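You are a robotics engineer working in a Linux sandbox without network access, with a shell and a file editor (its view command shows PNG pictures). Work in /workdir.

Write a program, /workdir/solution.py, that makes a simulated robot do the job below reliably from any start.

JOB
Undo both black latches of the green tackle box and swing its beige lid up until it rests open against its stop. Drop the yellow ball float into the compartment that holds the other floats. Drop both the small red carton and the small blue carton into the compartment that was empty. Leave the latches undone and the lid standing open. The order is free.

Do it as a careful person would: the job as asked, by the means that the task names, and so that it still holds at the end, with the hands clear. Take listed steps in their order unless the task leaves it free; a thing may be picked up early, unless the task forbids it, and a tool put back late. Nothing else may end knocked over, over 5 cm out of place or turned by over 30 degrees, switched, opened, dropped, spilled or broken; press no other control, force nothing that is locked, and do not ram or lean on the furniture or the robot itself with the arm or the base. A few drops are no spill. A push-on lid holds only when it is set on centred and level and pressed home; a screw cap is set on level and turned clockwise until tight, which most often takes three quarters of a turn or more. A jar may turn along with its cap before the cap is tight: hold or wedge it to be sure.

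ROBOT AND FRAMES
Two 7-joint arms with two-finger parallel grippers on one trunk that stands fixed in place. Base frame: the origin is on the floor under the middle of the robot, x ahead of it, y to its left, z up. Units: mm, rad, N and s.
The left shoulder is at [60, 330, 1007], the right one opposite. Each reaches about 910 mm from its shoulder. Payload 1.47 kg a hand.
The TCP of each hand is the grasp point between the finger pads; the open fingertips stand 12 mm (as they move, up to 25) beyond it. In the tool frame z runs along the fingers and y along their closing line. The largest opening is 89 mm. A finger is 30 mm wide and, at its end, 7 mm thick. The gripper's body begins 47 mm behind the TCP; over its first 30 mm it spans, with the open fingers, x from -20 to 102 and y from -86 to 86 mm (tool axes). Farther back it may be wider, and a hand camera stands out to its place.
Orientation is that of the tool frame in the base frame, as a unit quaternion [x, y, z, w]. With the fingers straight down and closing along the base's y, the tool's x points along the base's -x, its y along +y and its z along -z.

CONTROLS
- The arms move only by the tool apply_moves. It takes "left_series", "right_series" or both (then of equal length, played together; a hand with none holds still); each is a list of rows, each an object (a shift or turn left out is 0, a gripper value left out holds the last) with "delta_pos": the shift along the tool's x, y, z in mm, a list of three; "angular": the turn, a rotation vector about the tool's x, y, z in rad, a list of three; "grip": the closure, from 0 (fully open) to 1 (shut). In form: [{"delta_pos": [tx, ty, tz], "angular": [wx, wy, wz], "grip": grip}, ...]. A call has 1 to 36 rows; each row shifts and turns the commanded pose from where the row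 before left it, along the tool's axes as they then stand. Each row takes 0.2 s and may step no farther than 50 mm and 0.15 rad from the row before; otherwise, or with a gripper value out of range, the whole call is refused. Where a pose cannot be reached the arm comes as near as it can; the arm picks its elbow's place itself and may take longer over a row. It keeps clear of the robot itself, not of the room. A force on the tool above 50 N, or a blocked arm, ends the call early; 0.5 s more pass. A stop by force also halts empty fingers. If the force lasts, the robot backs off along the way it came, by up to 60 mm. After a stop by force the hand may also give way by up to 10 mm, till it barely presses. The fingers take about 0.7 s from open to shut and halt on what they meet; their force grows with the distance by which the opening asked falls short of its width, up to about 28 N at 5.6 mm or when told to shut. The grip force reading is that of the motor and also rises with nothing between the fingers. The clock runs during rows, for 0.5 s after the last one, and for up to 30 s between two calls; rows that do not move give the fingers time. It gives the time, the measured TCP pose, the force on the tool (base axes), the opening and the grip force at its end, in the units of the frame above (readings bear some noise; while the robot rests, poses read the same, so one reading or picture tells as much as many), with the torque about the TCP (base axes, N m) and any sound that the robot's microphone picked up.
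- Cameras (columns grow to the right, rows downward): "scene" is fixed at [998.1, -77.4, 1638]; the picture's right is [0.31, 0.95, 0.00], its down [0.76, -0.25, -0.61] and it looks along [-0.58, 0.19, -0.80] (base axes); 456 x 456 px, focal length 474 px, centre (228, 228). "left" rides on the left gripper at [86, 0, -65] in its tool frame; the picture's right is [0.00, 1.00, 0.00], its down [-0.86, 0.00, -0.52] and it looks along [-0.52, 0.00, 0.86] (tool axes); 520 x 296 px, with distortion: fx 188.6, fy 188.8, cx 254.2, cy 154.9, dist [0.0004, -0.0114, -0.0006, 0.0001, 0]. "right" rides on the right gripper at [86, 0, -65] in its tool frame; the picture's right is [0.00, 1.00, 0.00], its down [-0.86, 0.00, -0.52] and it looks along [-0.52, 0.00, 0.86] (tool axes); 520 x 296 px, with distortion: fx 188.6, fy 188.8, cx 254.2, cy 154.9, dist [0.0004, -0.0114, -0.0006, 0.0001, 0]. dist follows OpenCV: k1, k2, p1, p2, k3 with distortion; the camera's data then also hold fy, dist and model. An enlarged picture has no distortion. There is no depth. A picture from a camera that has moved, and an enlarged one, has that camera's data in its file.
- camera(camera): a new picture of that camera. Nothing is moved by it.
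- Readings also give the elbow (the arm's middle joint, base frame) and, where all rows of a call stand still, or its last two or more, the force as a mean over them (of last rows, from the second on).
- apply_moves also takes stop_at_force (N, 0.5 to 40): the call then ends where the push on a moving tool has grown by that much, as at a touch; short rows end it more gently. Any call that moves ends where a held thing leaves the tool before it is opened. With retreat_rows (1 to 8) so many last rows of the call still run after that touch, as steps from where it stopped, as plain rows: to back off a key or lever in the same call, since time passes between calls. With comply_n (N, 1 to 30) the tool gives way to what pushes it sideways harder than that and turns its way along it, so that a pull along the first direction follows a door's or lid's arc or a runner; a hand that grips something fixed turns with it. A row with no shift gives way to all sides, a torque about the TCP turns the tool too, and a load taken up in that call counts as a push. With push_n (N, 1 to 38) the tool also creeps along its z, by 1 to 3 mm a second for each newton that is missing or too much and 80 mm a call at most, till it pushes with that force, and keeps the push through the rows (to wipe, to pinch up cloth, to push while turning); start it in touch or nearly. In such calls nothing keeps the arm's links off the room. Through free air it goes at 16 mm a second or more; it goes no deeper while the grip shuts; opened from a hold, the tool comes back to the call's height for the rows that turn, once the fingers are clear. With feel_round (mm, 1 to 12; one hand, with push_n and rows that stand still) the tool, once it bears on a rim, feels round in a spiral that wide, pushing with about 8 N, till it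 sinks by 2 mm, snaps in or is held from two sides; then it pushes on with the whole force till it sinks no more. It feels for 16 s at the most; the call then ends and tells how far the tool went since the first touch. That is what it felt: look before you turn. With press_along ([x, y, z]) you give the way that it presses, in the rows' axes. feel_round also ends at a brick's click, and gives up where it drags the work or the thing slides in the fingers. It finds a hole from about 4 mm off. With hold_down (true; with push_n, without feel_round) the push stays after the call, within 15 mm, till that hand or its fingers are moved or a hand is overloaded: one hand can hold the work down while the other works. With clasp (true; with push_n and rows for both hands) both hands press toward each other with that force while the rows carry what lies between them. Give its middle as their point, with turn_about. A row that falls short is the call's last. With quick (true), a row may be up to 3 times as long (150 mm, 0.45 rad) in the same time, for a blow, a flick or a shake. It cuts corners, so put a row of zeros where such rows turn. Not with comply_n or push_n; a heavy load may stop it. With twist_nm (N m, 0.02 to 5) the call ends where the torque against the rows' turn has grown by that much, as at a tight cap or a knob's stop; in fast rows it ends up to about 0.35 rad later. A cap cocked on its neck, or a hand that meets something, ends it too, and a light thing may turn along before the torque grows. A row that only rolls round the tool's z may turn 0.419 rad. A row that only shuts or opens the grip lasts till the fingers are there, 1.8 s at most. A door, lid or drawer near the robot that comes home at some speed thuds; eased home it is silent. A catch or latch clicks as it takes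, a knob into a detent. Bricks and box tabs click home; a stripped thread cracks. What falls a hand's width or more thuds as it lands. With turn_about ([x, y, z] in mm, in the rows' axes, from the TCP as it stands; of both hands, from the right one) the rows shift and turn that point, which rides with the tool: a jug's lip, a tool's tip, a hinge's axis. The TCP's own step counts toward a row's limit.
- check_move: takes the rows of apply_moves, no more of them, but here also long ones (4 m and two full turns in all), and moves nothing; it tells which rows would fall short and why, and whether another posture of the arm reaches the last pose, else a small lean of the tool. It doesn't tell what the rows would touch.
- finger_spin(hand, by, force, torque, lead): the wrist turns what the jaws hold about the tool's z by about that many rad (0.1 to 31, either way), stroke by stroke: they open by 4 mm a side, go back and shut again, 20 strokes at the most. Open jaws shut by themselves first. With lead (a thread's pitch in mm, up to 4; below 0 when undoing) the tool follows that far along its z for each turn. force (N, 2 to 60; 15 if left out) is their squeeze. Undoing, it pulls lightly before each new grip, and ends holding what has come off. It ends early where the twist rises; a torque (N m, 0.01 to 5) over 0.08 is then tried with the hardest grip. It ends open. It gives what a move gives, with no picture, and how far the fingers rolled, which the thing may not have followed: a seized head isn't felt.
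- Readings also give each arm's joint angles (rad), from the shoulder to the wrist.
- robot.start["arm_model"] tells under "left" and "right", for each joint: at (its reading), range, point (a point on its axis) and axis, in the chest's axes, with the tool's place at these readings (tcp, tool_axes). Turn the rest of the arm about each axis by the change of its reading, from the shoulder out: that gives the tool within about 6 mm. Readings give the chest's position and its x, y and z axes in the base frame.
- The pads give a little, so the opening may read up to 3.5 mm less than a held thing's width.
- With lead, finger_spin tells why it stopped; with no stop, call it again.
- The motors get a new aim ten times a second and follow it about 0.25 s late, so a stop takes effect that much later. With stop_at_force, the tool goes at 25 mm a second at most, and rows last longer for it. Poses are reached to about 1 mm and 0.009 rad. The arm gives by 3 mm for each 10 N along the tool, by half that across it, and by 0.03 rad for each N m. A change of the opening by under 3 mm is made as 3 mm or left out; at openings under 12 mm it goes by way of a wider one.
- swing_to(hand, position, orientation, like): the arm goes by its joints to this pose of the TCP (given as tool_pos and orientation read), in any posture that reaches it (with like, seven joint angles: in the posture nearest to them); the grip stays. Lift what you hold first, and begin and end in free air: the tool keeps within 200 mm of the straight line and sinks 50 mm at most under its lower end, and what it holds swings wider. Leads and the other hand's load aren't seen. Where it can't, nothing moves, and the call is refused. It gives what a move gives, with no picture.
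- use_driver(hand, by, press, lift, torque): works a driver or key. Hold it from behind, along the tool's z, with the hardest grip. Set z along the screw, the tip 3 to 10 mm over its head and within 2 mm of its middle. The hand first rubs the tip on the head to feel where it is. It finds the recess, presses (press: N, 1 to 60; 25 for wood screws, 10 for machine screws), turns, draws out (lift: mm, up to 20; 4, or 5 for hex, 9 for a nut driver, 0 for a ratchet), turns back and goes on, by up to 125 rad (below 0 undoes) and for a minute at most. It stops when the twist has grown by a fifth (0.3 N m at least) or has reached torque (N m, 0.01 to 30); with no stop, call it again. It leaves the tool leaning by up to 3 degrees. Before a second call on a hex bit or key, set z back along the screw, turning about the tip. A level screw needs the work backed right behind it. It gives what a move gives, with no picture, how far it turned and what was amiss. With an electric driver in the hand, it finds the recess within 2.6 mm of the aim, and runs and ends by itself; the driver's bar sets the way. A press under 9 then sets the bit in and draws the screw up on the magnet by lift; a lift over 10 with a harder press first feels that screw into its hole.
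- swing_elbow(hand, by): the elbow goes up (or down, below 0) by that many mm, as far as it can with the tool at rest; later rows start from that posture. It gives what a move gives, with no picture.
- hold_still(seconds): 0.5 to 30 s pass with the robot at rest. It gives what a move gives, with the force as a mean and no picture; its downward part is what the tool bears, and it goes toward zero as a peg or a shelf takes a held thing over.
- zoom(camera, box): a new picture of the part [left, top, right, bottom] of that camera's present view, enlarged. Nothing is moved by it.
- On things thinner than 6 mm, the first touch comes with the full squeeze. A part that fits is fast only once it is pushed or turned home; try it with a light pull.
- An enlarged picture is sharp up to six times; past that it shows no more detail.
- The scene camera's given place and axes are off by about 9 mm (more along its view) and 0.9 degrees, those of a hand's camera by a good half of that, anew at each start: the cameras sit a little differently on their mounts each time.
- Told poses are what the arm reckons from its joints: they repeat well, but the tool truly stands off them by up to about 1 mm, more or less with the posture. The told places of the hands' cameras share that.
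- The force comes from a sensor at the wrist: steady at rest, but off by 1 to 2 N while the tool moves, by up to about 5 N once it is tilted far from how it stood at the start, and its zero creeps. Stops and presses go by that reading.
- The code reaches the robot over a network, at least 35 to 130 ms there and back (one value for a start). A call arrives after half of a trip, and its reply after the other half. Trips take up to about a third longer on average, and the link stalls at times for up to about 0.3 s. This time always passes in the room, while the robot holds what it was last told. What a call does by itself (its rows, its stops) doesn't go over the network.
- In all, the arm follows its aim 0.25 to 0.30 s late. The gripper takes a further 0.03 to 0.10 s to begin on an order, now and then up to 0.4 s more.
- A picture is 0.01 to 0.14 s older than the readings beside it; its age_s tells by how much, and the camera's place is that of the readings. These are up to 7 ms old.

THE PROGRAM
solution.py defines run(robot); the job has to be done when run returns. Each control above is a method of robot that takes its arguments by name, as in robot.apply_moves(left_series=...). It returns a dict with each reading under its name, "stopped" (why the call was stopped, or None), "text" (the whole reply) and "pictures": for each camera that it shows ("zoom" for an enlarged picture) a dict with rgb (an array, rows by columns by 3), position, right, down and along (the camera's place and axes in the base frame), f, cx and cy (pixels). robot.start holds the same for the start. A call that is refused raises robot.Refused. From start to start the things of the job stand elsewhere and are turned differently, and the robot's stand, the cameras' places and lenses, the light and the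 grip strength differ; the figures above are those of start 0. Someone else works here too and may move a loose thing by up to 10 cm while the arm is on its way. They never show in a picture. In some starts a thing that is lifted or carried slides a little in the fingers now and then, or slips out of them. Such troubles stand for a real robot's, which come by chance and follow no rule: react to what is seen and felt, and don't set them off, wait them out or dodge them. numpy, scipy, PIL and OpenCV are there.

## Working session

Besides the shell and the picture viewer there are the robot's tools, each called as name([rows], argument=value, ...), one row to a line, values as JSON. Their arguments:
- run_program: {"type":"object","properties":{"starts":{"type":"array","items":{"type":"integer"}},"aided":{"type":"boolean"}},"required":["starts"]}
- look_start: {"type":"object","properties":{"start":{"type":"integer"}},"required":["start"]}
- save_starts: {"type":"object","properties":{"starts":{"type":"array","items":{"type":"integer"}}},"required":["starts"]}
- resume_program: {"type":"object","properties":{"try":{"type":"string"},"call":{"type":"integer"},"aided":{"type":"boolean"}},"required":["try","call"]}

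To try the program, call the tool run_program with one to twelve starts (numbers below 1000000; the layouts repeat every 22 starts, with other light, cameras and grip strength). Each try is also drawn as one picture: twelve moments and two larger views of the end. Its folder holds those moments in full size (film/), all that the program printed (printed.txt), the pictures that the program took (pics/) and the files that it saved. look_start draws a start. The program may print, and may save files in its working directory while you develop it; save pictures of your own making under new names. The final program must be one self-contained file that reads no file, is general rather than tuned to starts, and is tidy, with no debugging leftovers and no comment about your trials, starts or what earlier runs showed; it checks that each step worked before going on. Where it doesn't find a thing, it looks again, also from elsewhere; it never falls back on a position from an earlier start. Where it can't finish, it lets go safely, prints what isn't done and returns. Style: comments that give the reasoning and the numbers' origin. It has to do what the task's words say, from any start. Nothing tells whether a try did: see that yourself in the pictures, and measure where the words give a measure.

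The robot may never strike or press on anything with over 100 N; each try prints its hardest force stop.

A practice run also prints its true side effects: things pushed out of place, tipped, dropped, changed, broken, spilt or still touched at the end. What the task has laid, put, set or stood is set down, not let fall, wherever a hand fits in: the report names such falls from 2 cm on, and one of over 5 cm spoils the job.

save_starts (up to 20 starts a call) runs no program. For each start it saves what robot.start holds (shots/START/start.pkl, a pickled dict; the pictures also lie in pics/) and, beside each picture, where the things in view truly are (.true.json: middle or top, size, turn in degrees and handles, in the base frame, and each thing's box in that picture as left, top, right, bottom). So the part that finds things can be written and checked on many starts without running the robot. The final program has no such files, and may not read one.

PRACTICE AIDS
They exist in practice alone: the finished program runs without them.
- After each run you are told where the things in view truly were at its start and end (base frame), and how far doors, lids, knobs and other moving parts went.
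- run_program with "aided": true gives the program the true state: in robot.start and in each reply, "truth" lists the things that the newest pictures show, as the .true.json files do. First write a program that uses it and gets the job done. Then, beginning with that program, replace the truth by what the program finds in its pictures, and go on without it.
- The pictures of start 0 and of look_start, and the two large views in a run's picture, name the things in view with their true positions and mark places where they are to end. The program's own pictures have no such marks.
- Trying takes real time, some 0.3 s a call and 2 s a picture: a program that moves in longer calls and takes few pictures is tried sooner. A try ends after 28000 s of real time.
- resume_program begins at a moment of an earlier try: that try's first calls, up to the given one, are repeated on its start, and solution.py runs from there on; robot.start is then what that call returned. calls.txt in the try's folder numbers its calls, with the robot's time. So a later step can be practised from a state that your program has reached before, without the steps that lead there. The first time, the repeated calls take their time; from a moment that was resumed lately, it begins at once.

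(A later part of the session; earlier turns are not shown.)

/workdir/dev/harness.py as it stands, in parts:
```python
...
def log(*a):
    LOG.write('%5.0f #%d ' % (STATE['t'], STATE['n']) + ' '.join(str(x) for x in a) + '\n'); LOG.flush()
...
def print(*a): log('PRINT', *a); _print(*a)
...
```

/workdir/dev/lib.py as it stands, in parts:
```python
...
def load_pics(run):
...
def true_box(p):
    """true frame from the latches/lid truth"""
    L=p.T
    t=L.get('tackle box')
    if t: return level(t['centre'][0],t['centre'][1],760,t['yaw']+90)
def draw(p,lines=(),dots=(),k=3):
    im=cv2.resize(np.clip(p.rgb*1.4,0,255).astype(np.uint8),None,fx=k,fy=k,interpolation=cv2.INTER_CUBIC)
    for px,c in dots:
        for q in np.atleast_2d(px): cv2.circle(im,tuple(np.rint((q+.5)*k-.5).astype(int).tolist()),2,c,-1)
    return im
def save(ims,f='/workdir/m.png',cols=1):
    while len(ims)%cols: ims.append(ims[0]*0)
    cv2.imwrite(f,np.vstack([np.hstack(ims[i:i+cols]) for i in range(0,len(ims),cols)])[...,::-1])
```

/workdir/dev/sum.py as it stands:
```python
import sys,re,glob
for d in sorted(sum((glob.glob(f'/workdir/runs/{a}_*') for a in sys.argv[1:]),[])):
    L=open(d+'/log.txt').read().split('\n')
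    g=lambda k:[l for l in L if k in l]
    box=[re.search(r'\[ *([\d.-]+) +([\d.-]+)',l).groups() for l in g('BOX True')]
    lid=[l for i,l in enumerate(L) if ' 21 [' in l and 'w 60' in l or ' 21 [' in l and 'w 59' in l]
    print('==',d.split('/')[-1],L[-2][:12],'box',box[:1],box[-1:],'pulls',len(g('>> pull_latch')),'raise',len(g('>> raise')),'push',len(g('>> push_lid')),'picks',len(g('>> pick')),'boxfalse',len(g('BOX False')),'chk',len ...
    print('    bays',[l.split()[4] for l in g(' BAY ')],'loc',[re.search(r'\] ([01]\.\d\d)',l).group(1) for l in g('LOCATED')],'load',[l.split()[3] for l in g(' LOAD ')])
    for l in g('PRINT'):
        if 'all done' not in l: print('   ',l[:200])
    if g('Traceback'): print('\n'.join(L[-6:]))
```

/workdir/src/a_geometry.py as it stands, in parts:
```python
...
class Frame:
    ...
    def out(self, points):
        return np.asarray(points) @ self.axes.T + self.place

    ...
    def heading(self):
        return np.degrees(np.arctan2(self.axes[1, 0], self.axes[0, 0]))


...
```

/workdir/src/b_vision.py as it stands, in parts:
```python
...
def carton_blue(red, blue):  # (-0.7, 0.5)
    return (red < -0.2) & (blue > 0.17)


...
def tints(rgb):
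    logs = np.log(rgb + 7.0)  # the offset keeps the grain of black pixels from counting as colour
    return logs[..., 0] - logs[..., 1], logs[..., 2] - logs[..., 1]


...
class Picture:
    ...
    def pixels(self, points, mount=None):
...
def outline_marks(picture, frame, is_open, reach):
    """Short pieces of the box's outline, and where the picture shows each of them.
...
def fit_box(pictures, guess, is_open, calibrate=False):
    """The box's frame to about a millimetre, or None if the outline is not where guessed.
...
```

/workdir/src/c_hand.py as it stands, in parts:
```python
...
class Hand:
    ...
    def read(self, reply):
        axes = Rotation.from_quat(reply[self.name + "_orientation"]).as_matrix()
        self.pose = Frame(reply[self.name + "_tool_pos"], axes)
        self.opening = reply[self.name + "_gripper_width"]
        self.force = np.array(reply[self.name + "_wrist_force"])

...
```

run_program(starts=[1,2,3,10,13,20], aided=true)

```text
start 1: the program ran to its end; ended at 335 s after 233 calls; force stops 0; side effects: none; picture: runs/022_start1/film.png
truly, at the start (base frame, mm): left tackle box latch middle [561.0, 145.0, 823.0], turned to -0.0 degrees (shut 0.0, open 80.0); right tackle box latch middle [561.0, -45.0, 823.0], turned to -0.0 degrees (shut 0.0, open 80.0); tackle box lid middle [649.0, 50.0, 827.0], turned to -0.0 degrees (shut 0.0, open 104.0); fishing float middle [637.0, -254.0, 778.0], turned 63.0 degrees; carton of swivels middle [515.0, -472.0, 770.0], turned 158.0 degrees; carton of snaps middle [651.0, 314.0, 770.0], turned 162.0 degrees
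truly, at the end (base frame, mm): left tackle box latch middle [550.0, 138.0, 807.0], turned to 80.0 degrees (shut 0.0, open 80.0); right tackle box latch middle [556.0, -52.0, 807.0], turned to 80.0 degrees (shut 0.0, open 80.0); tackle box lid middle [774.0, 50.0, 906.0], turned to 104.0 degrees (shut 0.0, open 104.0); fishing float middle [697.0, 66.0, 782.0], turned 57.0 degrees; tackle box float compartment top [662.0, 46.0, 764.0], turned -88.0 degrees; carton of swivels middle [703.0, -46.0, 774.0], turned 95.0 degrees; tackle box flasher compartment top [665.0, -56.0, 764.0], turned -88.0 degrees; carton of snaps middle [641.0, -67.0, 774.0], turned 92.0 degrees; small lead sinker middle [596.0, 154.0, 770.0], turned -91.0 degrees; small lead sinker middle [625.0, 146.0, 770.0], turned -97.0 degrees
truly, parts that move: left tackle box latch turns from 0 (shut) to 80 (open) degrees: -0 at the start, -0 to 80 on the way, 80 at the end; right tackle box latch turns from 0 (shut) to 80 (open) degrees: -0 at the start, -0 to 80 on the way, 80 at the end; tackle box lid turns from 0 (shut) to 104 (open) degrees: -0 at the start, -0 to 104 on the way, 104 at the end
trying the blue carton again, since it is not between the fingers
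all done

start 2: the program ran to its end; ended at 315 s after 208 calls; force stops 0; side effects: none; picture: runs/022_start2/film.png
truly, at the start (base frame, mm): left tackle box latch middle [561.0, 145.0, 823.0], turned to -0.0 degrees (shut 0.0, open 80.0); right tackle box latch middle [561.0, -45.0, 823.0], turned to -0.0 degrees (shut 0.0, open 80.0); tackle box lid middle [649.0, 50.0, 827.0], turned to -0.0 degrees (shut 0.0, open 104.0); fishing float middle [704.0, -279.0, 778.0], turned -114.0 degrees; carton of swivels middle [501.0, -407.0, 770.0], turned 56.0 degrees; carton of snaps middle [639.0, 248.0, 770.0], turned 31.0 degrees
truly, at the end (base frame, mm): left tackle box latch middle [551.0, 141.0, 807.0], turned to 80.0 degrees (shut 0.0, open 80.0); right tackle box latch middle [557.0, -49.0, 807.0], turned to 80.0 degrees (shut 0.0, open 80.0); tackle box lid middle [775.0, 52.0, 906.0], turned to 104.0 degrees (shut 0.0, open 104.0); fishing float middle [725.0, 77.0, 781.0], turned -110.0 degrees; tackle box float compartment top [662.0, 48.0, 764.0], turned -88.0 degrees; carton of swivels middle [708.0, -62.0, 774.0], turned 92.0 degrees; tackle box flasher compartment top [665.0, -54.0, 764.0], turned -88.0 degrees; carton of snaps middle [635.0, -64.0, 774.0], turned -29.0 degrees; small lead sinker middle [597.0, 156.0, 770.0], turned -91.0 degrees; small lead sinker middle [627.0, 149.0, 770.0], turned -98.0 degrees
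truly, parts that move: left tackle box latch turns from 0 (shut) to 80 (open) degrees: -0 at the start, -0 to 80 on the way, 80 at the end; right tackle box latch turns from 0 (shut) to 80 (open) degrees: -0 at the start, -0 to 80 on the way, 80 at the end; tackle box lid turns from 0 (shut) to 104 (open) degrees: -0 at the start, -0 to 104 on the way, 104 at the end
all done

start 3: the program ran to its end; ended at 1028 s after 718 calls; force stops 0; side effects: none; picture: runs/022_start3/film.png
truly, at the start (base frame, mm): left tackle box latch middle [561.0, 145.0, 823.0], turned to -0.0 degrees (shut 0.0, open 80.0); right tackle box latch middle [561.0, -45.0, 823.0], turned to -0.0 degrees (shut 0.0, open 80.0); tackle box lid middle [649.0, 50.0, 827.0], turned to -0.0 degrees (shut 0.0, open 104.0); fishing float middle [524.0, -117.0, 778.0], turned 65.0 degrees; carton of swivels middle [518.0, -210.0, 770.0], turned 115.0 degrees; carton of snaps middle [508.0, 211.0, 770.0], turned 146.0 degrees
truly, at the end (base frame, mm): left tackle box latch middle [552.0, 144.0, 807.0], turned to 80.0 degrees (shut 0.0, open 80.0); right tackle box latch middle [552.0, -46.0, 807.0], turned to 80.0 degrees (shut 0.0, open 80.0); tackle box lid middle [773.0, 48.0, 906.0], turned to 104.0 degrees (shut 0.0, open 104.0); fishing float middle [662.0, 17.0, 782.0], turned 82.0 degrees; tackle box float compartment top [661.0, 47.0, 764.0], turned -90.0 degrees; carton of swivels middle [703.0, -64.0, 774.0], turned 90.0 degrees; tackle box flasher compartment top [660.0, -55.0, 764.0], turned -90.0 degrees; carton of snaps middle [642.0, -65.0, 774.0], turned 90.0 degrees; small lead sinker middle [598.0, 158.0, 770.0], turned -92.0 degrees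; small lead sinker middle [628.0, 149.0, 770.0], turned -99.0 degrees
truly, parts that move: left tackle box latch turns from 0 (shut) to 80 (open) degrees: -0 at the start, -0 to 80 on the way, 80 at the end; right tackle box latch turns from 0 (shut) to 80 (open) degrees: -0 at the start, -0 to 80 on the way, 80 at the end; tackle box lid turns from 0 (shut) to 104 (open) degrees: -0 at the start, -0 to 104 on the way, 104 at the end
trying the yellow float again, since it could not be set down in the box
trying the yellow float again, since no grip on it is clear and in reach
trying the yellow float again, since no grip on it is clear and in reach
trying the yellow float again, since no grip on it is clear and in reach
trying the yellow float again, since no grip on it is clear and in reach
trying the yellow float again, since no grip on it is clear and in reach
trying the blue carton again, since no grip on it is clear and in reach
trying the blue carton again, since no grip on it is clear and in reach
trying the blue carton again, since no grip on it is clear and in reach
trying the blue carton again, since no grip on it is clear and in reach
trying the blue carton again, since no grip on it is clear and in reach
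trying the blue carton again, since no grip on it is clear and in reach
trying the red carton again, since no grip on it is clear and in reach
trying the red carton again, since no grip on it is clear and in reach
trying the red carton again, since no grip on it is clear and in reach
trying the red carton again, since no grip on it is clear and in reach
trying the red carton again, since no grip on it is clear and in reach
trying the red carton again, since no grip on it is clear and in reach
all done

start 10: the program ran to its end; ended at 319 s after 213 calls; force stops 0; side effects: none; picture: runs/022_start10/film.png
truly, at the start (base frame, mm): left tackle box latch middle [511.0, 95.0, 823.0], turned to -0.0 degrees (shut 0.0, open 80.0); right tackle box latch middle [511.0, -95.0, 823.0], turned to -0.0 degrees (shut 0.0, open 80.0); tackle box lid middle [599.0, 0.0, 827.0], turned to -0.0 degrees (shut 0.0, open 104.0); fishing float middle [557.0, -430.0, 778.0], turned 146.0 degrees; carton of swivels middle [467.0, -120.0, 770.0], turned -140.0 degrees; carton of snaps middle [536.0, 270.0, 770.0], turned 129.0 degrees
truly, at the end (base frame, mm): left tackle box latch middle [500.0, 91.0, 807.0], turned to 80.0 degrees (shut 0.0, open 80.0); right tackle box latch middle [504.0, -99.0, 807.0], turned to 80.0 degrees (shut 0.0, open 80.0); tackle box lid middle [723.0, 2.0, 906.0], turned to 104.0 degrees (shut 0.0, open 104.0); fishing float middle [614.0, -30.0, 782.0], turned 148.0 degrees; tackle box float compartment top [611.0, -2.0, 764.0], turned -89.0 degrees; carton of swivels middle [651.0, -111.0, 774.0], turned -89.0 degrees; tackle box flasher compartment top [613.0, -104.0, 764.0], turned -89.0 degrees; carton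 of snaps middle [589.0, -114.0, 774.0], turned 91.0 degrees; small lead sinker middle [546.0, 107.0, 770.0], turned -91.0 degrees; small lead sinker middle [575.0, 99.0, 770.0], turned -98.0 degrees
truly, parts that move: left tackle box latch turns from 0 (shut) to 80 (open) degrees: -0 at the start, -0 to 80 on the way, 80 at the end; right tackle box latch turns from 0 (shut) to 80 (open) degrees: -0 at the start, -0 to 80 on the way, 80 at the end; tackle box lid turns from 0 (shut) to 104 (open) degrees: -0 at the start, -0 to 104 on the way, 104 at the end
all done

start 13: the program ran to its end; ended at 350 s after 231 calls; force stops 0; side effects: none; picture: runs/022_start13/film.png
truly, at the start (base frame, mm): left tackle box latch middle [561.0, 145.0, 823.0], turned to -0.0 degrees (shut 0.0, open 80.0); right tackle box latch middle [561.0, -45.0, 823.0], turned to -0.0 degrees (shut 0.0, open 80.0); tackle box lid middle [649.0, 50.0, 827.0], turned to -0.0 degrees (shut 0.0, open 104.0); fishing float middle [521.0, -52.0, 778.0], turned -91.0 degrees; carton of swivels middle [601.0, -440.0, 770.0], turned -136.0 degrees; carton of snaps middle [638.0, 326.0, 770.0], turned -24.0 degrees
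truly, at the end (base frame, mm): left tackle box latch middle [552.0, 143.0, 807.0], turned to 80.0 degrees (shut 0.0, open 80.0); right tackle box latch middle [556.0, -47.0, 807.0], turned to 80.0 degrees (shut 0.0, open 80.0); tackle box lid middle [775.0, 52.0, 906.0], turned to 104.0 degrees (shut 0.0, open 104.0); fishing float middle [709.0, 77.0, 782.0], turned 179.0 degrees; tackle box float compartment top [662.0, 49.0, 764.0], turned -89.0 degrees; carton of swivels middle [706.0, -64.0, 774.0], turned -89.0 degrees; tackle box flasher compartment top [664.0, -53.0, 764.0], turned -89.0 degrees; carton of snaps middle [642.0, -56.0, 774.0], turned -119.0 degrees; small lead sinker middle [598.0, 158.0, 770.0], turned -91.0 degrees; small lead sinker middle [627.0, 150.0, 770.0], turned -98.0 degrees
truly, parts that move: left tackle box latch turns from 0 (shut) to 80 (open) degrees: -0 at the start, -0 to 80 on the way, 80 at the end; right tackle box latch turns from 0 (shut) to 80 (open) degrees: -0 at the start, -0 to 80 on the way, 80 at the end; tackle box lid turns from 0 (shut) to 104 (open) degrees: -0 at the start, -0 to 104 on the way, 104 at the end
trying the red carton again, since the grip missed it
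all done

start 20: the program ran to its end; ended at 330 s after 208 calls; force stops 0; side effects: none; picture: runs/022_start20/film.png
truly, at the start (base frame, mm): left tackle box latch middle [561.0, 95.0, 823.0], turned to -0.0 degrees (shut 0.0, open 80.0); right tackle box latch middle [561.0, -95.0, 823.0], turned to -0.0 degrees (shut 0.0, open 80.0); tackle box lid middle [649.0, 0.0, 827.0], turned to -0.0 degrees (shut 0.0, open 104.0); fishing float middle [512.0, -324.0, 778.0], turned 111.0 degrees; carton of swivels middle [571.0, -354.0, 770.0], turned 1.0 degrees; carton of snaps middle [619.0, 222.0, 770.0], turned 66.0 degrees
truly, at the end (base frame, mm): left tackle box latch middle [552.0, 88.0, 807.0], turned to 80.0 degrees (shut 0.0, open 80.0); right tackle box latch middle [556.0, -102.0, 807.0], turned to 80.0 degrees (shut 0.0, open 80.0); tackle box lid middle [775.0, -2.0, 906.0], turned to 104.0 degrees (shut 0.0, open 104.0); fishing float middle [709.0, 21.0, 782.0], turned 87.0 degrees; tackle box float compartment top [662.0, -6.0, 764.0], turned -89.0 degrees; carton of swivels middle [706.0, -119.0, 774.0], turned 90.0 degrees; tackle box flasher compartment top [664.0, -108.0, 764.0], turned -89.0 degrees; carton of snaps middle [642.0, -114.0, 774.0], turned 106.0 degrees
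truly, parts that move: left tackle box latch turns from 0 (shut) to 80 (open) degrees: -0 at the start, -0 to 80 on the way, 80 at the end; right tackle box latch turns from 0 (shut) to 80 (open) degrees: -0 at the start, -0 to 80 on the way, 80 at the end; tackle box lid turns from 0 (shut) to 104 (open) degrees: -0 at the start, -0 to 104 on the way, 104 at the end
all done
```

```bash
cd /workdir; python3 dev/sum.py 022 | grep -v "no grip on it"; echo; sed -n '/>> read_bays/,$p' runs/022_start3/log.txt | grep -v "  mv\|  seen" | head -40 | cut -c1-230; grep "BOX " runs/022_start3/log.txt | tail -8 | cut -c1-170
```

```text
== 022_start1   334 #233 P box [('651.6', '48.2')] [('663.6', '47.1')] pulls 2 raise 1 push 1 picks 4 boxfalse 0 chk 0 bc None 0 / 3 ['F [-0.1, 0.5, 3.3]']
    bays ['0.000', '0.325', '0.091'] loc ['0.96', '0.86', '0.98', '0.98', '0.94', '0.97', '0.94'] load ['0.88', '0.90', '0.93', '0.34', '0.68', '0.78', '0.92', '0.93', '0.89', '0.92']
      246 #162 PRINT trying the blue carton again, since it is not between the fingers
== 022_start10   319 #213 P box [('599.1', '1.')] [('609.8', '-0.6')] pulls 2 raise 1 push 1 picks 3 boxfalse 0 chk 0 bc None 2 / 3 ['F [-0.6, -0.3, 5.8]']
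    bays ['0.000', '0.348', '0.159'] loc ['0.98', '0.89', '0.95', '0.94', '0.95', '0.93'] load ['0.93', '0.93', '0.93', '0.78', '0.81', '0.83', '0.93', '0.94']
== 022_start13   349 #231 P box [('649.6', '49.')] [('662.6', '49.2')] pulls 2 raise 1 push 1 picks 4 boxfalse 0 chk 0 bc None 2 / 3 ['F [0.3, -1.0, 3.2]']
    bays ['0.000', '0.337', '0.126'] loc ['0.97', '0.83', '0.92', '0.89', '0.97', '0.96', '0.94'] load ['0.88', '0.91', '0.92', '0.91', '0.76', '0.77', '0.92', '0.89', '0.88']
      305 #193 PRINT trying the red carton again, since the grip missed it
== 022_start2   314 #208 P box [('649.4', '49.1')] [('661.9', '49.2')] pulls 2 raise 1 push 1 picks 3 boxfalse 0 chk 0 bc None 0 / 3 ['F [0.6, -0.3, 7.0]']
    bays ['0.000', '0.331', '0.055'] loc ['0.95', '0.87', '0.96', '0.94', '0.92', '0.94'] load ['0.90', '0.94', '0.93', '0.82', '0.94', '0.95', '0.94', '0.92']
== 022_start20   330 #208 P box [('650.5', '-0.6')] [('663.9', '-3.9')] pulls 2 raise 1 push 1 picks 3 boxfalse 0 chk 0 bc None 1 / 3 ['F [0.9, 3.6, 4.9]']
    bays ['0.000', '0.356', '0.103'] loc ['0.96', '0.84', '0.97', '0.93', '0.97', '0.93'] load ['0.90', '0.91', '0.94', '0.92', '0.94', '0.94', '0.93', '0.93']
== 022_start3  1028 #718 P box [('649.5', '49.1')] [('661.1', '48.2')] pulls 2 raise 1 push 1 picks 4 boxfalse 0 chk 204 bc None 2 / 4 ['F [1.4, 1.0, 5.8]']
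    bays ['0.000', '0.358', '0.118'] loc ['0.97', '0.96', '0.96', '0.97', '0.96', '0.98', '0.97', '0.98', '0.98', '0.98', '0.98', '0.98', '0.98', '0.98', '0.96', '0.96', '0.96', '0.96', '0.96', '0.96', '0.96', '0.97', '0.83', '0.97', '0.93', '0.96', '0.88'] load ['0.93', '0.90', '0.92', '0.90', '0.92', '0.91', '0.90', '0.80', '0.90', '0.89']
      211 #129 PRINT trying the yellow float again, since it could not be set down in the box

  165 #98 >> read_bays
  166 #101 BAY -102.0 0.000 []
  166 #101 BAY 0.0 0.358 ['err [-2.2  0.6 -1.1] yaw 0 tilt 0', 'err [ 0.2 -1.  -1.1] yaw 0 tilt 0', 'err [-4.8 -0.4 -1.1] yaw 0 tilt 0']
  166 #101 BAY 102.0 0.118 []
  166 #101 >> stow
  174 #106 LOCATED yellow float [ 522.2 -117.8  773.9] 0.97 err [-1.8 -0.8 -1.1] yaw 0 tilt 0 bay None
  174 #108 LANDING (array([  0. , -28. ,  31.4]), array([  0. ,   0. , -89.9]))
  174 #108 GRASP right [ 522.2 -117.8  788.6] [   0.    0. -105.] 30.0 48 1
  174 #108 >> pick
  182 #111 PRE 0.97 3.1 err [-0.7  2.1 -1.1] yaw 0 tilt 0
  186 #114 >> put
  188 #116 LOAD 0.93 [1.1 0.  0.3] apart 1.2 err [ 0.9  2.8 -2.1] yaw 0 tilt 0
  188 #117 LANDING (array([  0. , -28. ,  19.4]), array([ -0.3,   0. , -89.9]))
  193 #120 LOAD 0.90 [ 1.1  0.  -2.2] apart 2.4 err [-0.4  4.1  0.5] yaw 0 tilt 0
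  193 #121 BOXCHECK None
  198 #124 BOX True [648.   53.2 758.9] -0.4 lid 0.0 latch [0, 30] | true [104.0, 80.0, 80.0] hinge err [-13.    4.6  -1.1]
  198 #124 LANDING None
  198 #124 >> take_back
  208 #127 >> release
  211 #129 PRINT trying the yellow float again, since it could not be set down in the box
  214 #132 LOCATED yellow float [ 522.2 -117.4  773.9] 0.96 err [-0.8 -0.4 -1.1] yaw 0 tilt 0 bay None
  214 #133 LANDING None
  214 #134 LANDING None
  214 #135 LANDING None
  214 #136 LANDING None
  214 #137 LANDING None
  214 #138 LANDING None
  214 #139 LANDING None
  214 #140 LANDING None
  214 #141 LANDING None
  214 #142 LANDING None
  214 #143 LANDING None
  214 #144 LANDING None
  214 #145   CHECK left hand would fall short: row 3, 4, 5 (row 3: the arm would meet the other arm; short by 101.0 mm and 0.035 rad; no clear posture reaches the last pose from here; it does with the tool turned by [-0
  214 #146   CHECK left hand would fall short: row 3, 4, 5 (row 3: the arm would meet the other arm; short by 101.0 mm and 0.0 rad; no clear posture reaches the last pose from here; it does with the tool turned by [-0.3
  214 #147   CHECK left hand would fall short: row 3, 4, 5 (row 3: the arm would meet the other arm; short by 101.0 mm and 0.035 rad; no clear posture reaches the last pose from here; it does with the tool turned by [-0
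  214 #148   CHECK left hand would fall short: row 3, 4, 5 (row 3: the arm would meet the other arm; short by 101.0 mm and 0.105 rad; no clear posture reaches the last pose from here; it does with the tool turned by [-0
  214 #149   CHECK left hand would fall short: row 5, 6, 7, 8 (row 5: the arm would meet the other arm; short by 12.0 mm and 0.052 rad; no clear posture reaches the last pose from here; it does with the tool turned by [
  214 #150   CHECK left hand would fall short: row 5, 6, 7, 8 (row 5: the arm would meet the other arm; short by 12.0 mm and 0.07 rad; no clear posture reaches the last pose from here; it does with the tool turned by [-
  214 #151   CHECK left hand would fall short: row 6, 7, 8, 9 (row 6: the arm would meet the other arm; short by 25.0 mm and 0.157 rad; no clear posture reaches the last pose from here; it does with the tool turned by [
  128 #77 BOX True [656.   47.7 758.9] -0.3 lid 0.0 latch [75, 80] | true [-0.0, 80.0, 80.0] hinge err [-1.  -0.7 -1.1]
  156 #91 BOX True [661.   48.3 758.9] 0.0 lid 96.0 latch [80, 80] | true [94.3, 80.0, 80.0] hinge err [ 0.   0.4 -1.1]
  165 #98 BOX True [661.   48.7 758.9] 0.3 lid 102.0 latch [80, 80] | true [104.0, 80.0, 80.0] hinge err [-0.   1.1 -1.1]
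  198 #124 BOX True [648.   53.2 758.9] -0.4 lid 0.0 latch [0, 30] | true [104.0, 80.0, 80.0] hinge err [-13.    4.6  -1.1]
  875 #602 BOX True [661.8  48.  758.9] 0.0 lid 99.0 latch [80, 80] | true [104.0, 80.0, 80.0] hinge err [ 0.8  0.  -1.1]
  905 #628 BOX True [661.   49.5 758.9] 0.2 lid 105.0 latch [80, 80] | true [104.0, 80.0, 80.0] hinge err [ 0.   1.9 -1.1]
  969 #672 BOX True [661.8  49.6 758.9] 0.2 lid 104.0 latch [80, 80] | true [104.0, 80.0, 80.0] hinge err [ 0.8  1.9 -1.1]
 1021 #711 BOX True [661.1  48.2 758.9] 0.0 lid 103.0 latch [80, 80] | true [104.0, 80.0, 80.0] hinge err [ 0.1  0.2 -1.1]
```

```bash
cd /workdir && grep -B16 -A22 "PRINT trying" runs/022_start1/log.txt | grep -v "  seen" | cut -c1-170; echo ------; grep -B12 -A12 "PRINT trying" runs/022_start13/log.txt | grep -v "  seen"| cut -c1-170
```

```text
  233 #150 LOCATED blue carton [ 514.3 -471.5  769.6] 0.98 err [-0.7  0.5 -0.4] yaw -1 tilt 0 bay None
  233 #152 LANDING (array([  36. , -110. ,   20.5]), array([ 16. ,   0.6, -88. ]))
  233 #152 GRASP right [ 514.3 -471.5  787.4] [  0.    0.  -22.8] 36.0 54 1
  233 #152 >> pick
  239 #154   mv r 3 [515.8, -470.8, 847.7] F [0.4, -0.1, 0.4] w 54.7 0.1 
  239 #155 PRE 0.88 1.4 err [-1.3 -0.6 -0.4] yaw -0 tilt 0
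  240 #156   mv r 1 [514.0, -471.9, 832.4] F [0.5, -0.4, 0.3] w 54.7 0.0 
  242 #157   mv r 2 [513.9, -472.0, 787.5] F [0.5, -0.4, 0.1] w 54.7 0.0 
  243 #158   mv r 1 [513.8, -472.0, 787.3] F [0.4, -0.4, 0.1] w 36.0 7.3 
  243 #158 >> put
  244 #159   mv r 4 [514.1, -472.1, 875.0] F [0.4, -0.8, -0.4] w 36.0 6.5 
  244 #160 LOAD 0.34 [-1.8  0.   1.9] apart 4.7 err [ 0.8 -1.4 -2.6] yaw -0 tilt 0
  244 #160 >> release
  246 #161   mv r 1 [514.5, -471.9, 875.2] F [0.4, -0.4, 0.0] w 44.4 0.0 ['heard: thud']
  246 #162   mv r 1 [514.4, -471.9, 875.1] F [0.3, -0.6, 0.0] w 44.4 0.0 
  246 #162 PRINT trying the blue carton again, since it is not between the fingers
  248 #164   mv r 3 [510.1, -471.7, 929.9] F [0.9, -0.4, -0.3] w 88.7 0.0 
  248 #165 LOCATED blue carton [ 514.9 -472.   769.6] 0.98 err [-0.1 -0.  -0.4] yaw 0 tilt 0 bay None
  248 #167 LANDING (array([  36. , -110. ,   20.5]), array([ 16. ,   0.6, -88. ]))
  248 #167 GRASP right [ 514.9 -472.   787.4] [  0.    0.  -29.5] 36.0 54 1
  248 #167 >> pick
  253 #169   mv r 2 [515.4, -471.4, 847.5] F [0.3, -0.5, 0.0] w 53.6 0.0 
  253 #170 PRE 0.92 1.8 err [-1.1 -0.6 -0.4] yaw -1 tilt 0
  254 #171   mv r 1 [514.9, -472.1, 832.8] F [0.4, -0.5, 0.2] w 53.6 0.0 
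  257 #172   mv r 2 [514.6, -471.8, 787.4] F [0.6, -0.6, 0.1] w 53.6 0.0 
  258 #173   mv r 1 [514.7, -471.8, 787.6] F [0.5, -0.3, 0.5] w 35.5 7.0 
  258 #173 >> put
  259 #174   mv r 4 [514.6, -472.1, 875.5] F [0.5, -0.3, -0.1] w 35.5 7.2 
  259 #175 LOAD 0.68 [-1.5  0.  21. ] apart 38.6 err [  0.1  -1.6 -21.5] yaw -2 tilt 0
  259 #176 LANDING (array([  44. , -110. ,   23.3]), array([ 21.5, -21.3, -61. ]))
  265 #178   mv r 11 [700.6, -45.8, 900.2] F [0.7, -0.3, -0.1] w 35.5 6.4 
  265 #179 LOAD 0.78 [ -3.    0.  -15.2] apart 39.0 err [ 2.9 -6.1 -4.4] yaw -5 tilt 31
  265 #180 LANDING (array([  36. , -102. ,   19.8]), array([ 15.5,  12.8, -86.3]))
  272 #182   mv r 8 [700.0, -53.3, 885.8] F [0.3, -0.3, -0.6] w 35.5 6.9 
  272 #183 LOAD 0.92 [ 0.8  0.  -0.3] apart 1.0 err [ 0.5 -1.4 -7.2] yaw -5 tilt 20
------
  293 #183 LOCATED red carton [636.9 325.2 769.9] 0.97 err [-1.1 -0.8 -0.1] yaw -1 tilt 0 bay None
  293 #185 LANDING (array([ -24., -114.,   21.]), array([ 0. ,  0. , 91.1]))
  293 #185 GRASP left [636.9 325.2 787.6] [  0.    0.  154.9] 36.0 54 1
  293 #185 >> pick
  298 #187   mv l 18 [636.3, 326.4, 847.5] F [-0.1, -0.1, -0.3] w 54.0 0.0 
  298 #188 PRE 0.96 3.5 err [ 1.5 -2.4 -0.1] yaw -0 tilt 0
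  299 #189   mv l 1 [638.7, 324.7, 832.1] F [0.3, 0.0, 0.0] w 54.0 0.1 
  302 #190   mv l 2 [638.9, 324.9, 786.9] F [0.2, -0.3, 0.0] w 54.0 0.1 
  303 #191   mv l 1 [638.8, 325.0, 787.0] F [0.1, -0.3, -0.1] w 32.7 0.1 
  304 #192   mv l 1 [638.9, 325.0, 787.0] F [0.1, -0.2, 0.0] w 54.0 0.1 
  305 #193   mv l 2 [636.8, 326.8, 847.8] F [0.1, -0.3, 0.0] w 54.0 0.1 
  305 #193 PRINT trying the red carton again, since the grip missed it
  310 #195   mv l 18 [634.7, 326.3, 930.6] F [0.1, -0.1, -0.3] w 88.8 0.2 
  310 #196 LOCATED red carton [588.8 347.3 769.9] 0.96 err [-1.2 -0.7 -0.1] yaw 0 tilt 0 bay None
  310 #198 LANDING (array([ -24., -114.,   21.]), array([ 0. ,  0. , 91.1]))
  310 #198 GRASP left [588.8 347.3 787.6] [  0.    0.  158.4] 36.0 54 1
  310 #198 >> pick
  316 #200   mv l 18 [588.2, 348.2, 846.5] F [0.1, -0.4, -0.1] w 54.0 0.1 
  316 #201 PRE 0.96 4.7 err [ 2.5 -3.  -0.1] yaw -0 tilt 0
  317 #202   mv l 1 [592.0, 346.1, 832.2] F [0.2, -0.1, 0.4] w 54.0 0.2 
  319 #203   mv l 2 [591.8, 346.1, 786.9] F [0.1, -0.5, 0.0] w 54.0 0.1 
```

```bash
cd /workdir && cat > /tmp/t.py <<'EOF'
exec(open('/workdir/dev/lib.py').read())
ims=[]
P={p.n:p for p in load_pics('022_start1')}
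def contour(im,m,k=2):
    c=cv2.findContours(cv2.resize(m.astype(np.uint8),None,fx=k,fy=k,interpolation=0),cv2.RETR_LIST,cv2.CHAIN_APPROX_NONE)[0]
    cv2.drawContours(im,c,-1,(0,255,255),1)
row=[]
for n in (160,175,179,183):
    p=P[n]; im=draw(p,k=2); contour(im,carton_blue(*tints(p.rgb))); row.append(im[250:592,330:690])
    print(n,p.rgb[200,255],p.rgb[215,245],p.rgb[170,255])
top=np.hstack(row)
for run,ns in (('022_start3',(121,124)),('022_start10',None),('022_start13',None)):
    P={p.n:p for p in load_pics(run)}
    ns=ns or [int(l.split()[1][1:]) for l in open(f'runs/{run}/log.txt') if 'BOXCHECK None' in l]
    for n in ns:
        p=P[n]; m,found,nor,seen=outline_marks(p,p.box.frame,True,4); print(run,n,len(m),seen)
        ims.append(cv2.resize(draw(p,dots=[(p.pixels(p.box.frame.out(m)),(255,0,0)),(found,(0,255,255))],k=2),(720,410),interpolation=cv2.INTER_AREA))
save([top]+[np.hstack(ims[i:i+2]) for i in range(0,6,2)])
EOF
python3 /tmp/t.py
```

```text
160 [209.13 226.   259.86] [214.65 234.   269.1 ] [24.87 53.   82.  ]
175 [189.78 209.   244.85] [143.72 159.   185.94] [23.03 47.   80.85]
179 [38.69 54.   78.54] [ 70.94  84.   106.25] [14.74 32.   46.2 ]
183 [29.48 41.   60.06] [52.51 62.   76.23] [20.27 42.   66.99]
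022_start3 121 17 21
022_start3 124 30 31
022_start10 121 14 15
022_start10 162 14 15
022_start13 121 18 20
022_start13 165 17 20
```

View /workdir/m.png

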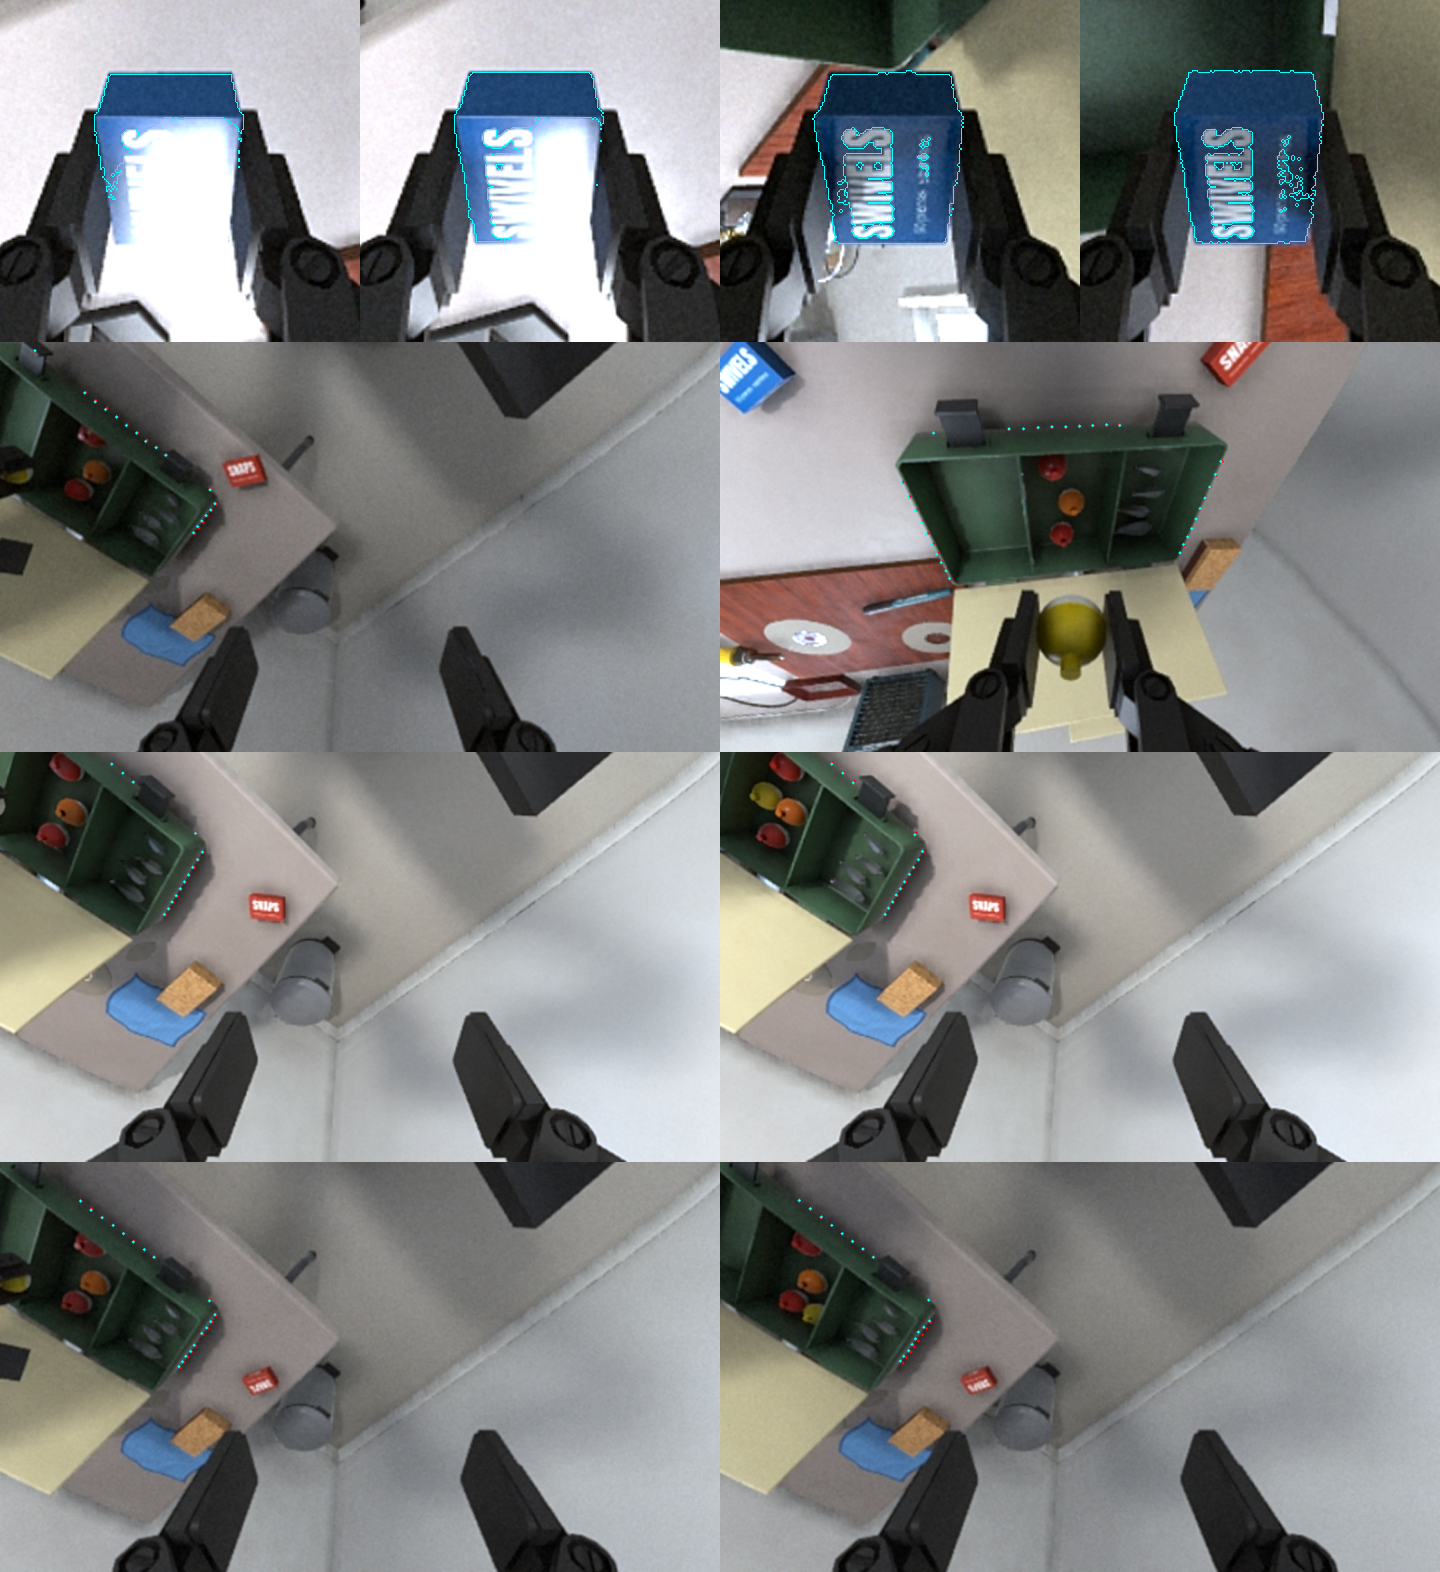

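```bash
cd /workdir && cat > /tmp/t.py <<'EOF'
exec(open('/workdir/dev/lib.py').read())
P={p.n:p for p in load_pics('022_start3')}
p=P[124]; T=true_box(p); print(T.place,T.heading(),p.box.frame.place)
om=outline_marks
def outline_marks(picture,frame,is_open,reach):
    r=om(picture,frame,is_open,reach)
    m,f,n,s=r
    d=np.sum((picture.pixels(frame.out(m))-f)*n,1)
    print(reach,frame.place,round(frame.heading(),1),len(m),s); print('   front',d[np.abs(m[:,1])<155].round(1),'L',d[m[:,1]==155].round(1),'R',d[m[:,1]==-155].round(1))
    return r
print(fit_box([p],p.box.frame,True))
EOF
python3 /tmp/t.py; grep CAL runs/022_*/log.txt | cut -c1-200
```

```text
[661.  48. 760.] 0.0 [661.61  48.44 758.93]
14 [661.61  48.44 758.93] 0.1 31 31
   front [ 0.  -0.2 -0.2 -0.5 -0.5 -0.5 -0.2 -0.5 -0.7  0.2 10.2] L [0.7 0.7 0.5 0.5 0.5 0.  0.  0.  0.5 0. ] R [-1.  -1.  -1.  -1.  -1.2 -1.  -1.2 -1.  -0.7 -0.7]
8 [661.21  47.16 758.93] 0.1 30 31
   front [ 0.5  0.   0.   0.  -0.2 -0.2  0.  -0.2 -0.2  0.2] L [ 0.   0.  -0.2 -0.2  0.  -0.5 -0.5 -0.7  0.  -0.7] R [ 0.   0.   0.   0.  -0.2 -0.2 -0.2 -0.2  0.   0. ]
4 [661.12  47.25 758.93] 0.2 30 31
   front [ 0.2 -0.2  0.   0.  -0.2  0.   0.2 -0.2  0.   0.2] L [ 0.   0.  -0.2 -0.2  0.  -0.5 -0.5 -0.5  0.  -0.5] R [ 0.2  0.   0.  -0.2 -0.2 -0.2 -0.5 -0.2 -0.2 -0.2]
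2 [661.13  47.22 758.93] 0.2 29 31
   front [-0.5 -1.7 -1.5  1.   1.2  1.5  1.  -0.7 -0.2 -1.7] L [ 0.  -0.2 -0.2 -0.2 -0.2 -0.2 -0.5 -0.5 -0.2 -0.5] R [1.7 1.5 1.5 1.2 1.5 1.7 1.7 1.7 1.5]
1.5 [660.66  49.01 758.93] 0.3 27 31
   front [-0.5 -1.2  1.   1.2 -0.2  0.  -1.2] L [0.7 0.7 0.5 0.7 0.5 0.7 0.5 0.5 0.5 0.5] R [0.7 0.5 0.2 0.2 0.2 0.2 0.5 0.7 0.5 0.5]
None
runs/022_start1/log.txt:   36 #22 CAL True [645.  50. 770.] [651.1  49.  759.6] [array([-2.8,  0.5, -4.2, -0.6, -0.1,  0.5]), array([ 0.6, -1.1, -1.1, -0.7,  0.1, -0.2])]
runs/022_start10/log.txt:   37 #22 CAL True [595.   0. 770.] [599.3   0.3 759.6] [array([-2.4,  0. , -4.4, -0.7,  0.1, -0.1]), array([-0.1, -3. ,  0.9, -0.1, -0.2,  0.5])]
runs/022_start13/log.txt:   38 #22 CAL True [645.  50. 770.] [650.   49.7 759.9] [array([-1.1, -2.2, -1.7, -0.6, -0.5,  0.3]), array([ -4.6,   2.3, -12.3,  -0.4,   0.4,   0.3])]
runs/022_start2/log.txt:   37 #22 CAL True [640.  45. 770.] [649.5  49.4 760.5] [array([-6. ,  0.8, -2. ,  0.4,  0.2,  0.1]), array([ -5.1,  -0.9, -13.4,  -0.2,  -0. ,   0.2])]
runs/022_start20/log.txt:   38 #22 CAL True [645.   0. 770.] [651.2  -0.7 760.2] [array([ 3.4, -3.4, -6.3, -0.3, -0.1, -0. ]), array([-8.6,  3.4, -3.5, -0.3,  0.1, -0.1])]
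runs/022_start3/log.txt:   36 #22 CAL True [650.  50. 760.] [649.7  49.4 758.9] [array([  2.4, -10.8, -14.7,  -0.3,  -0.2,  -0.1]), array([-1.7, -3.4, -6.9, -0.6,  0.2, -0.4])]
```

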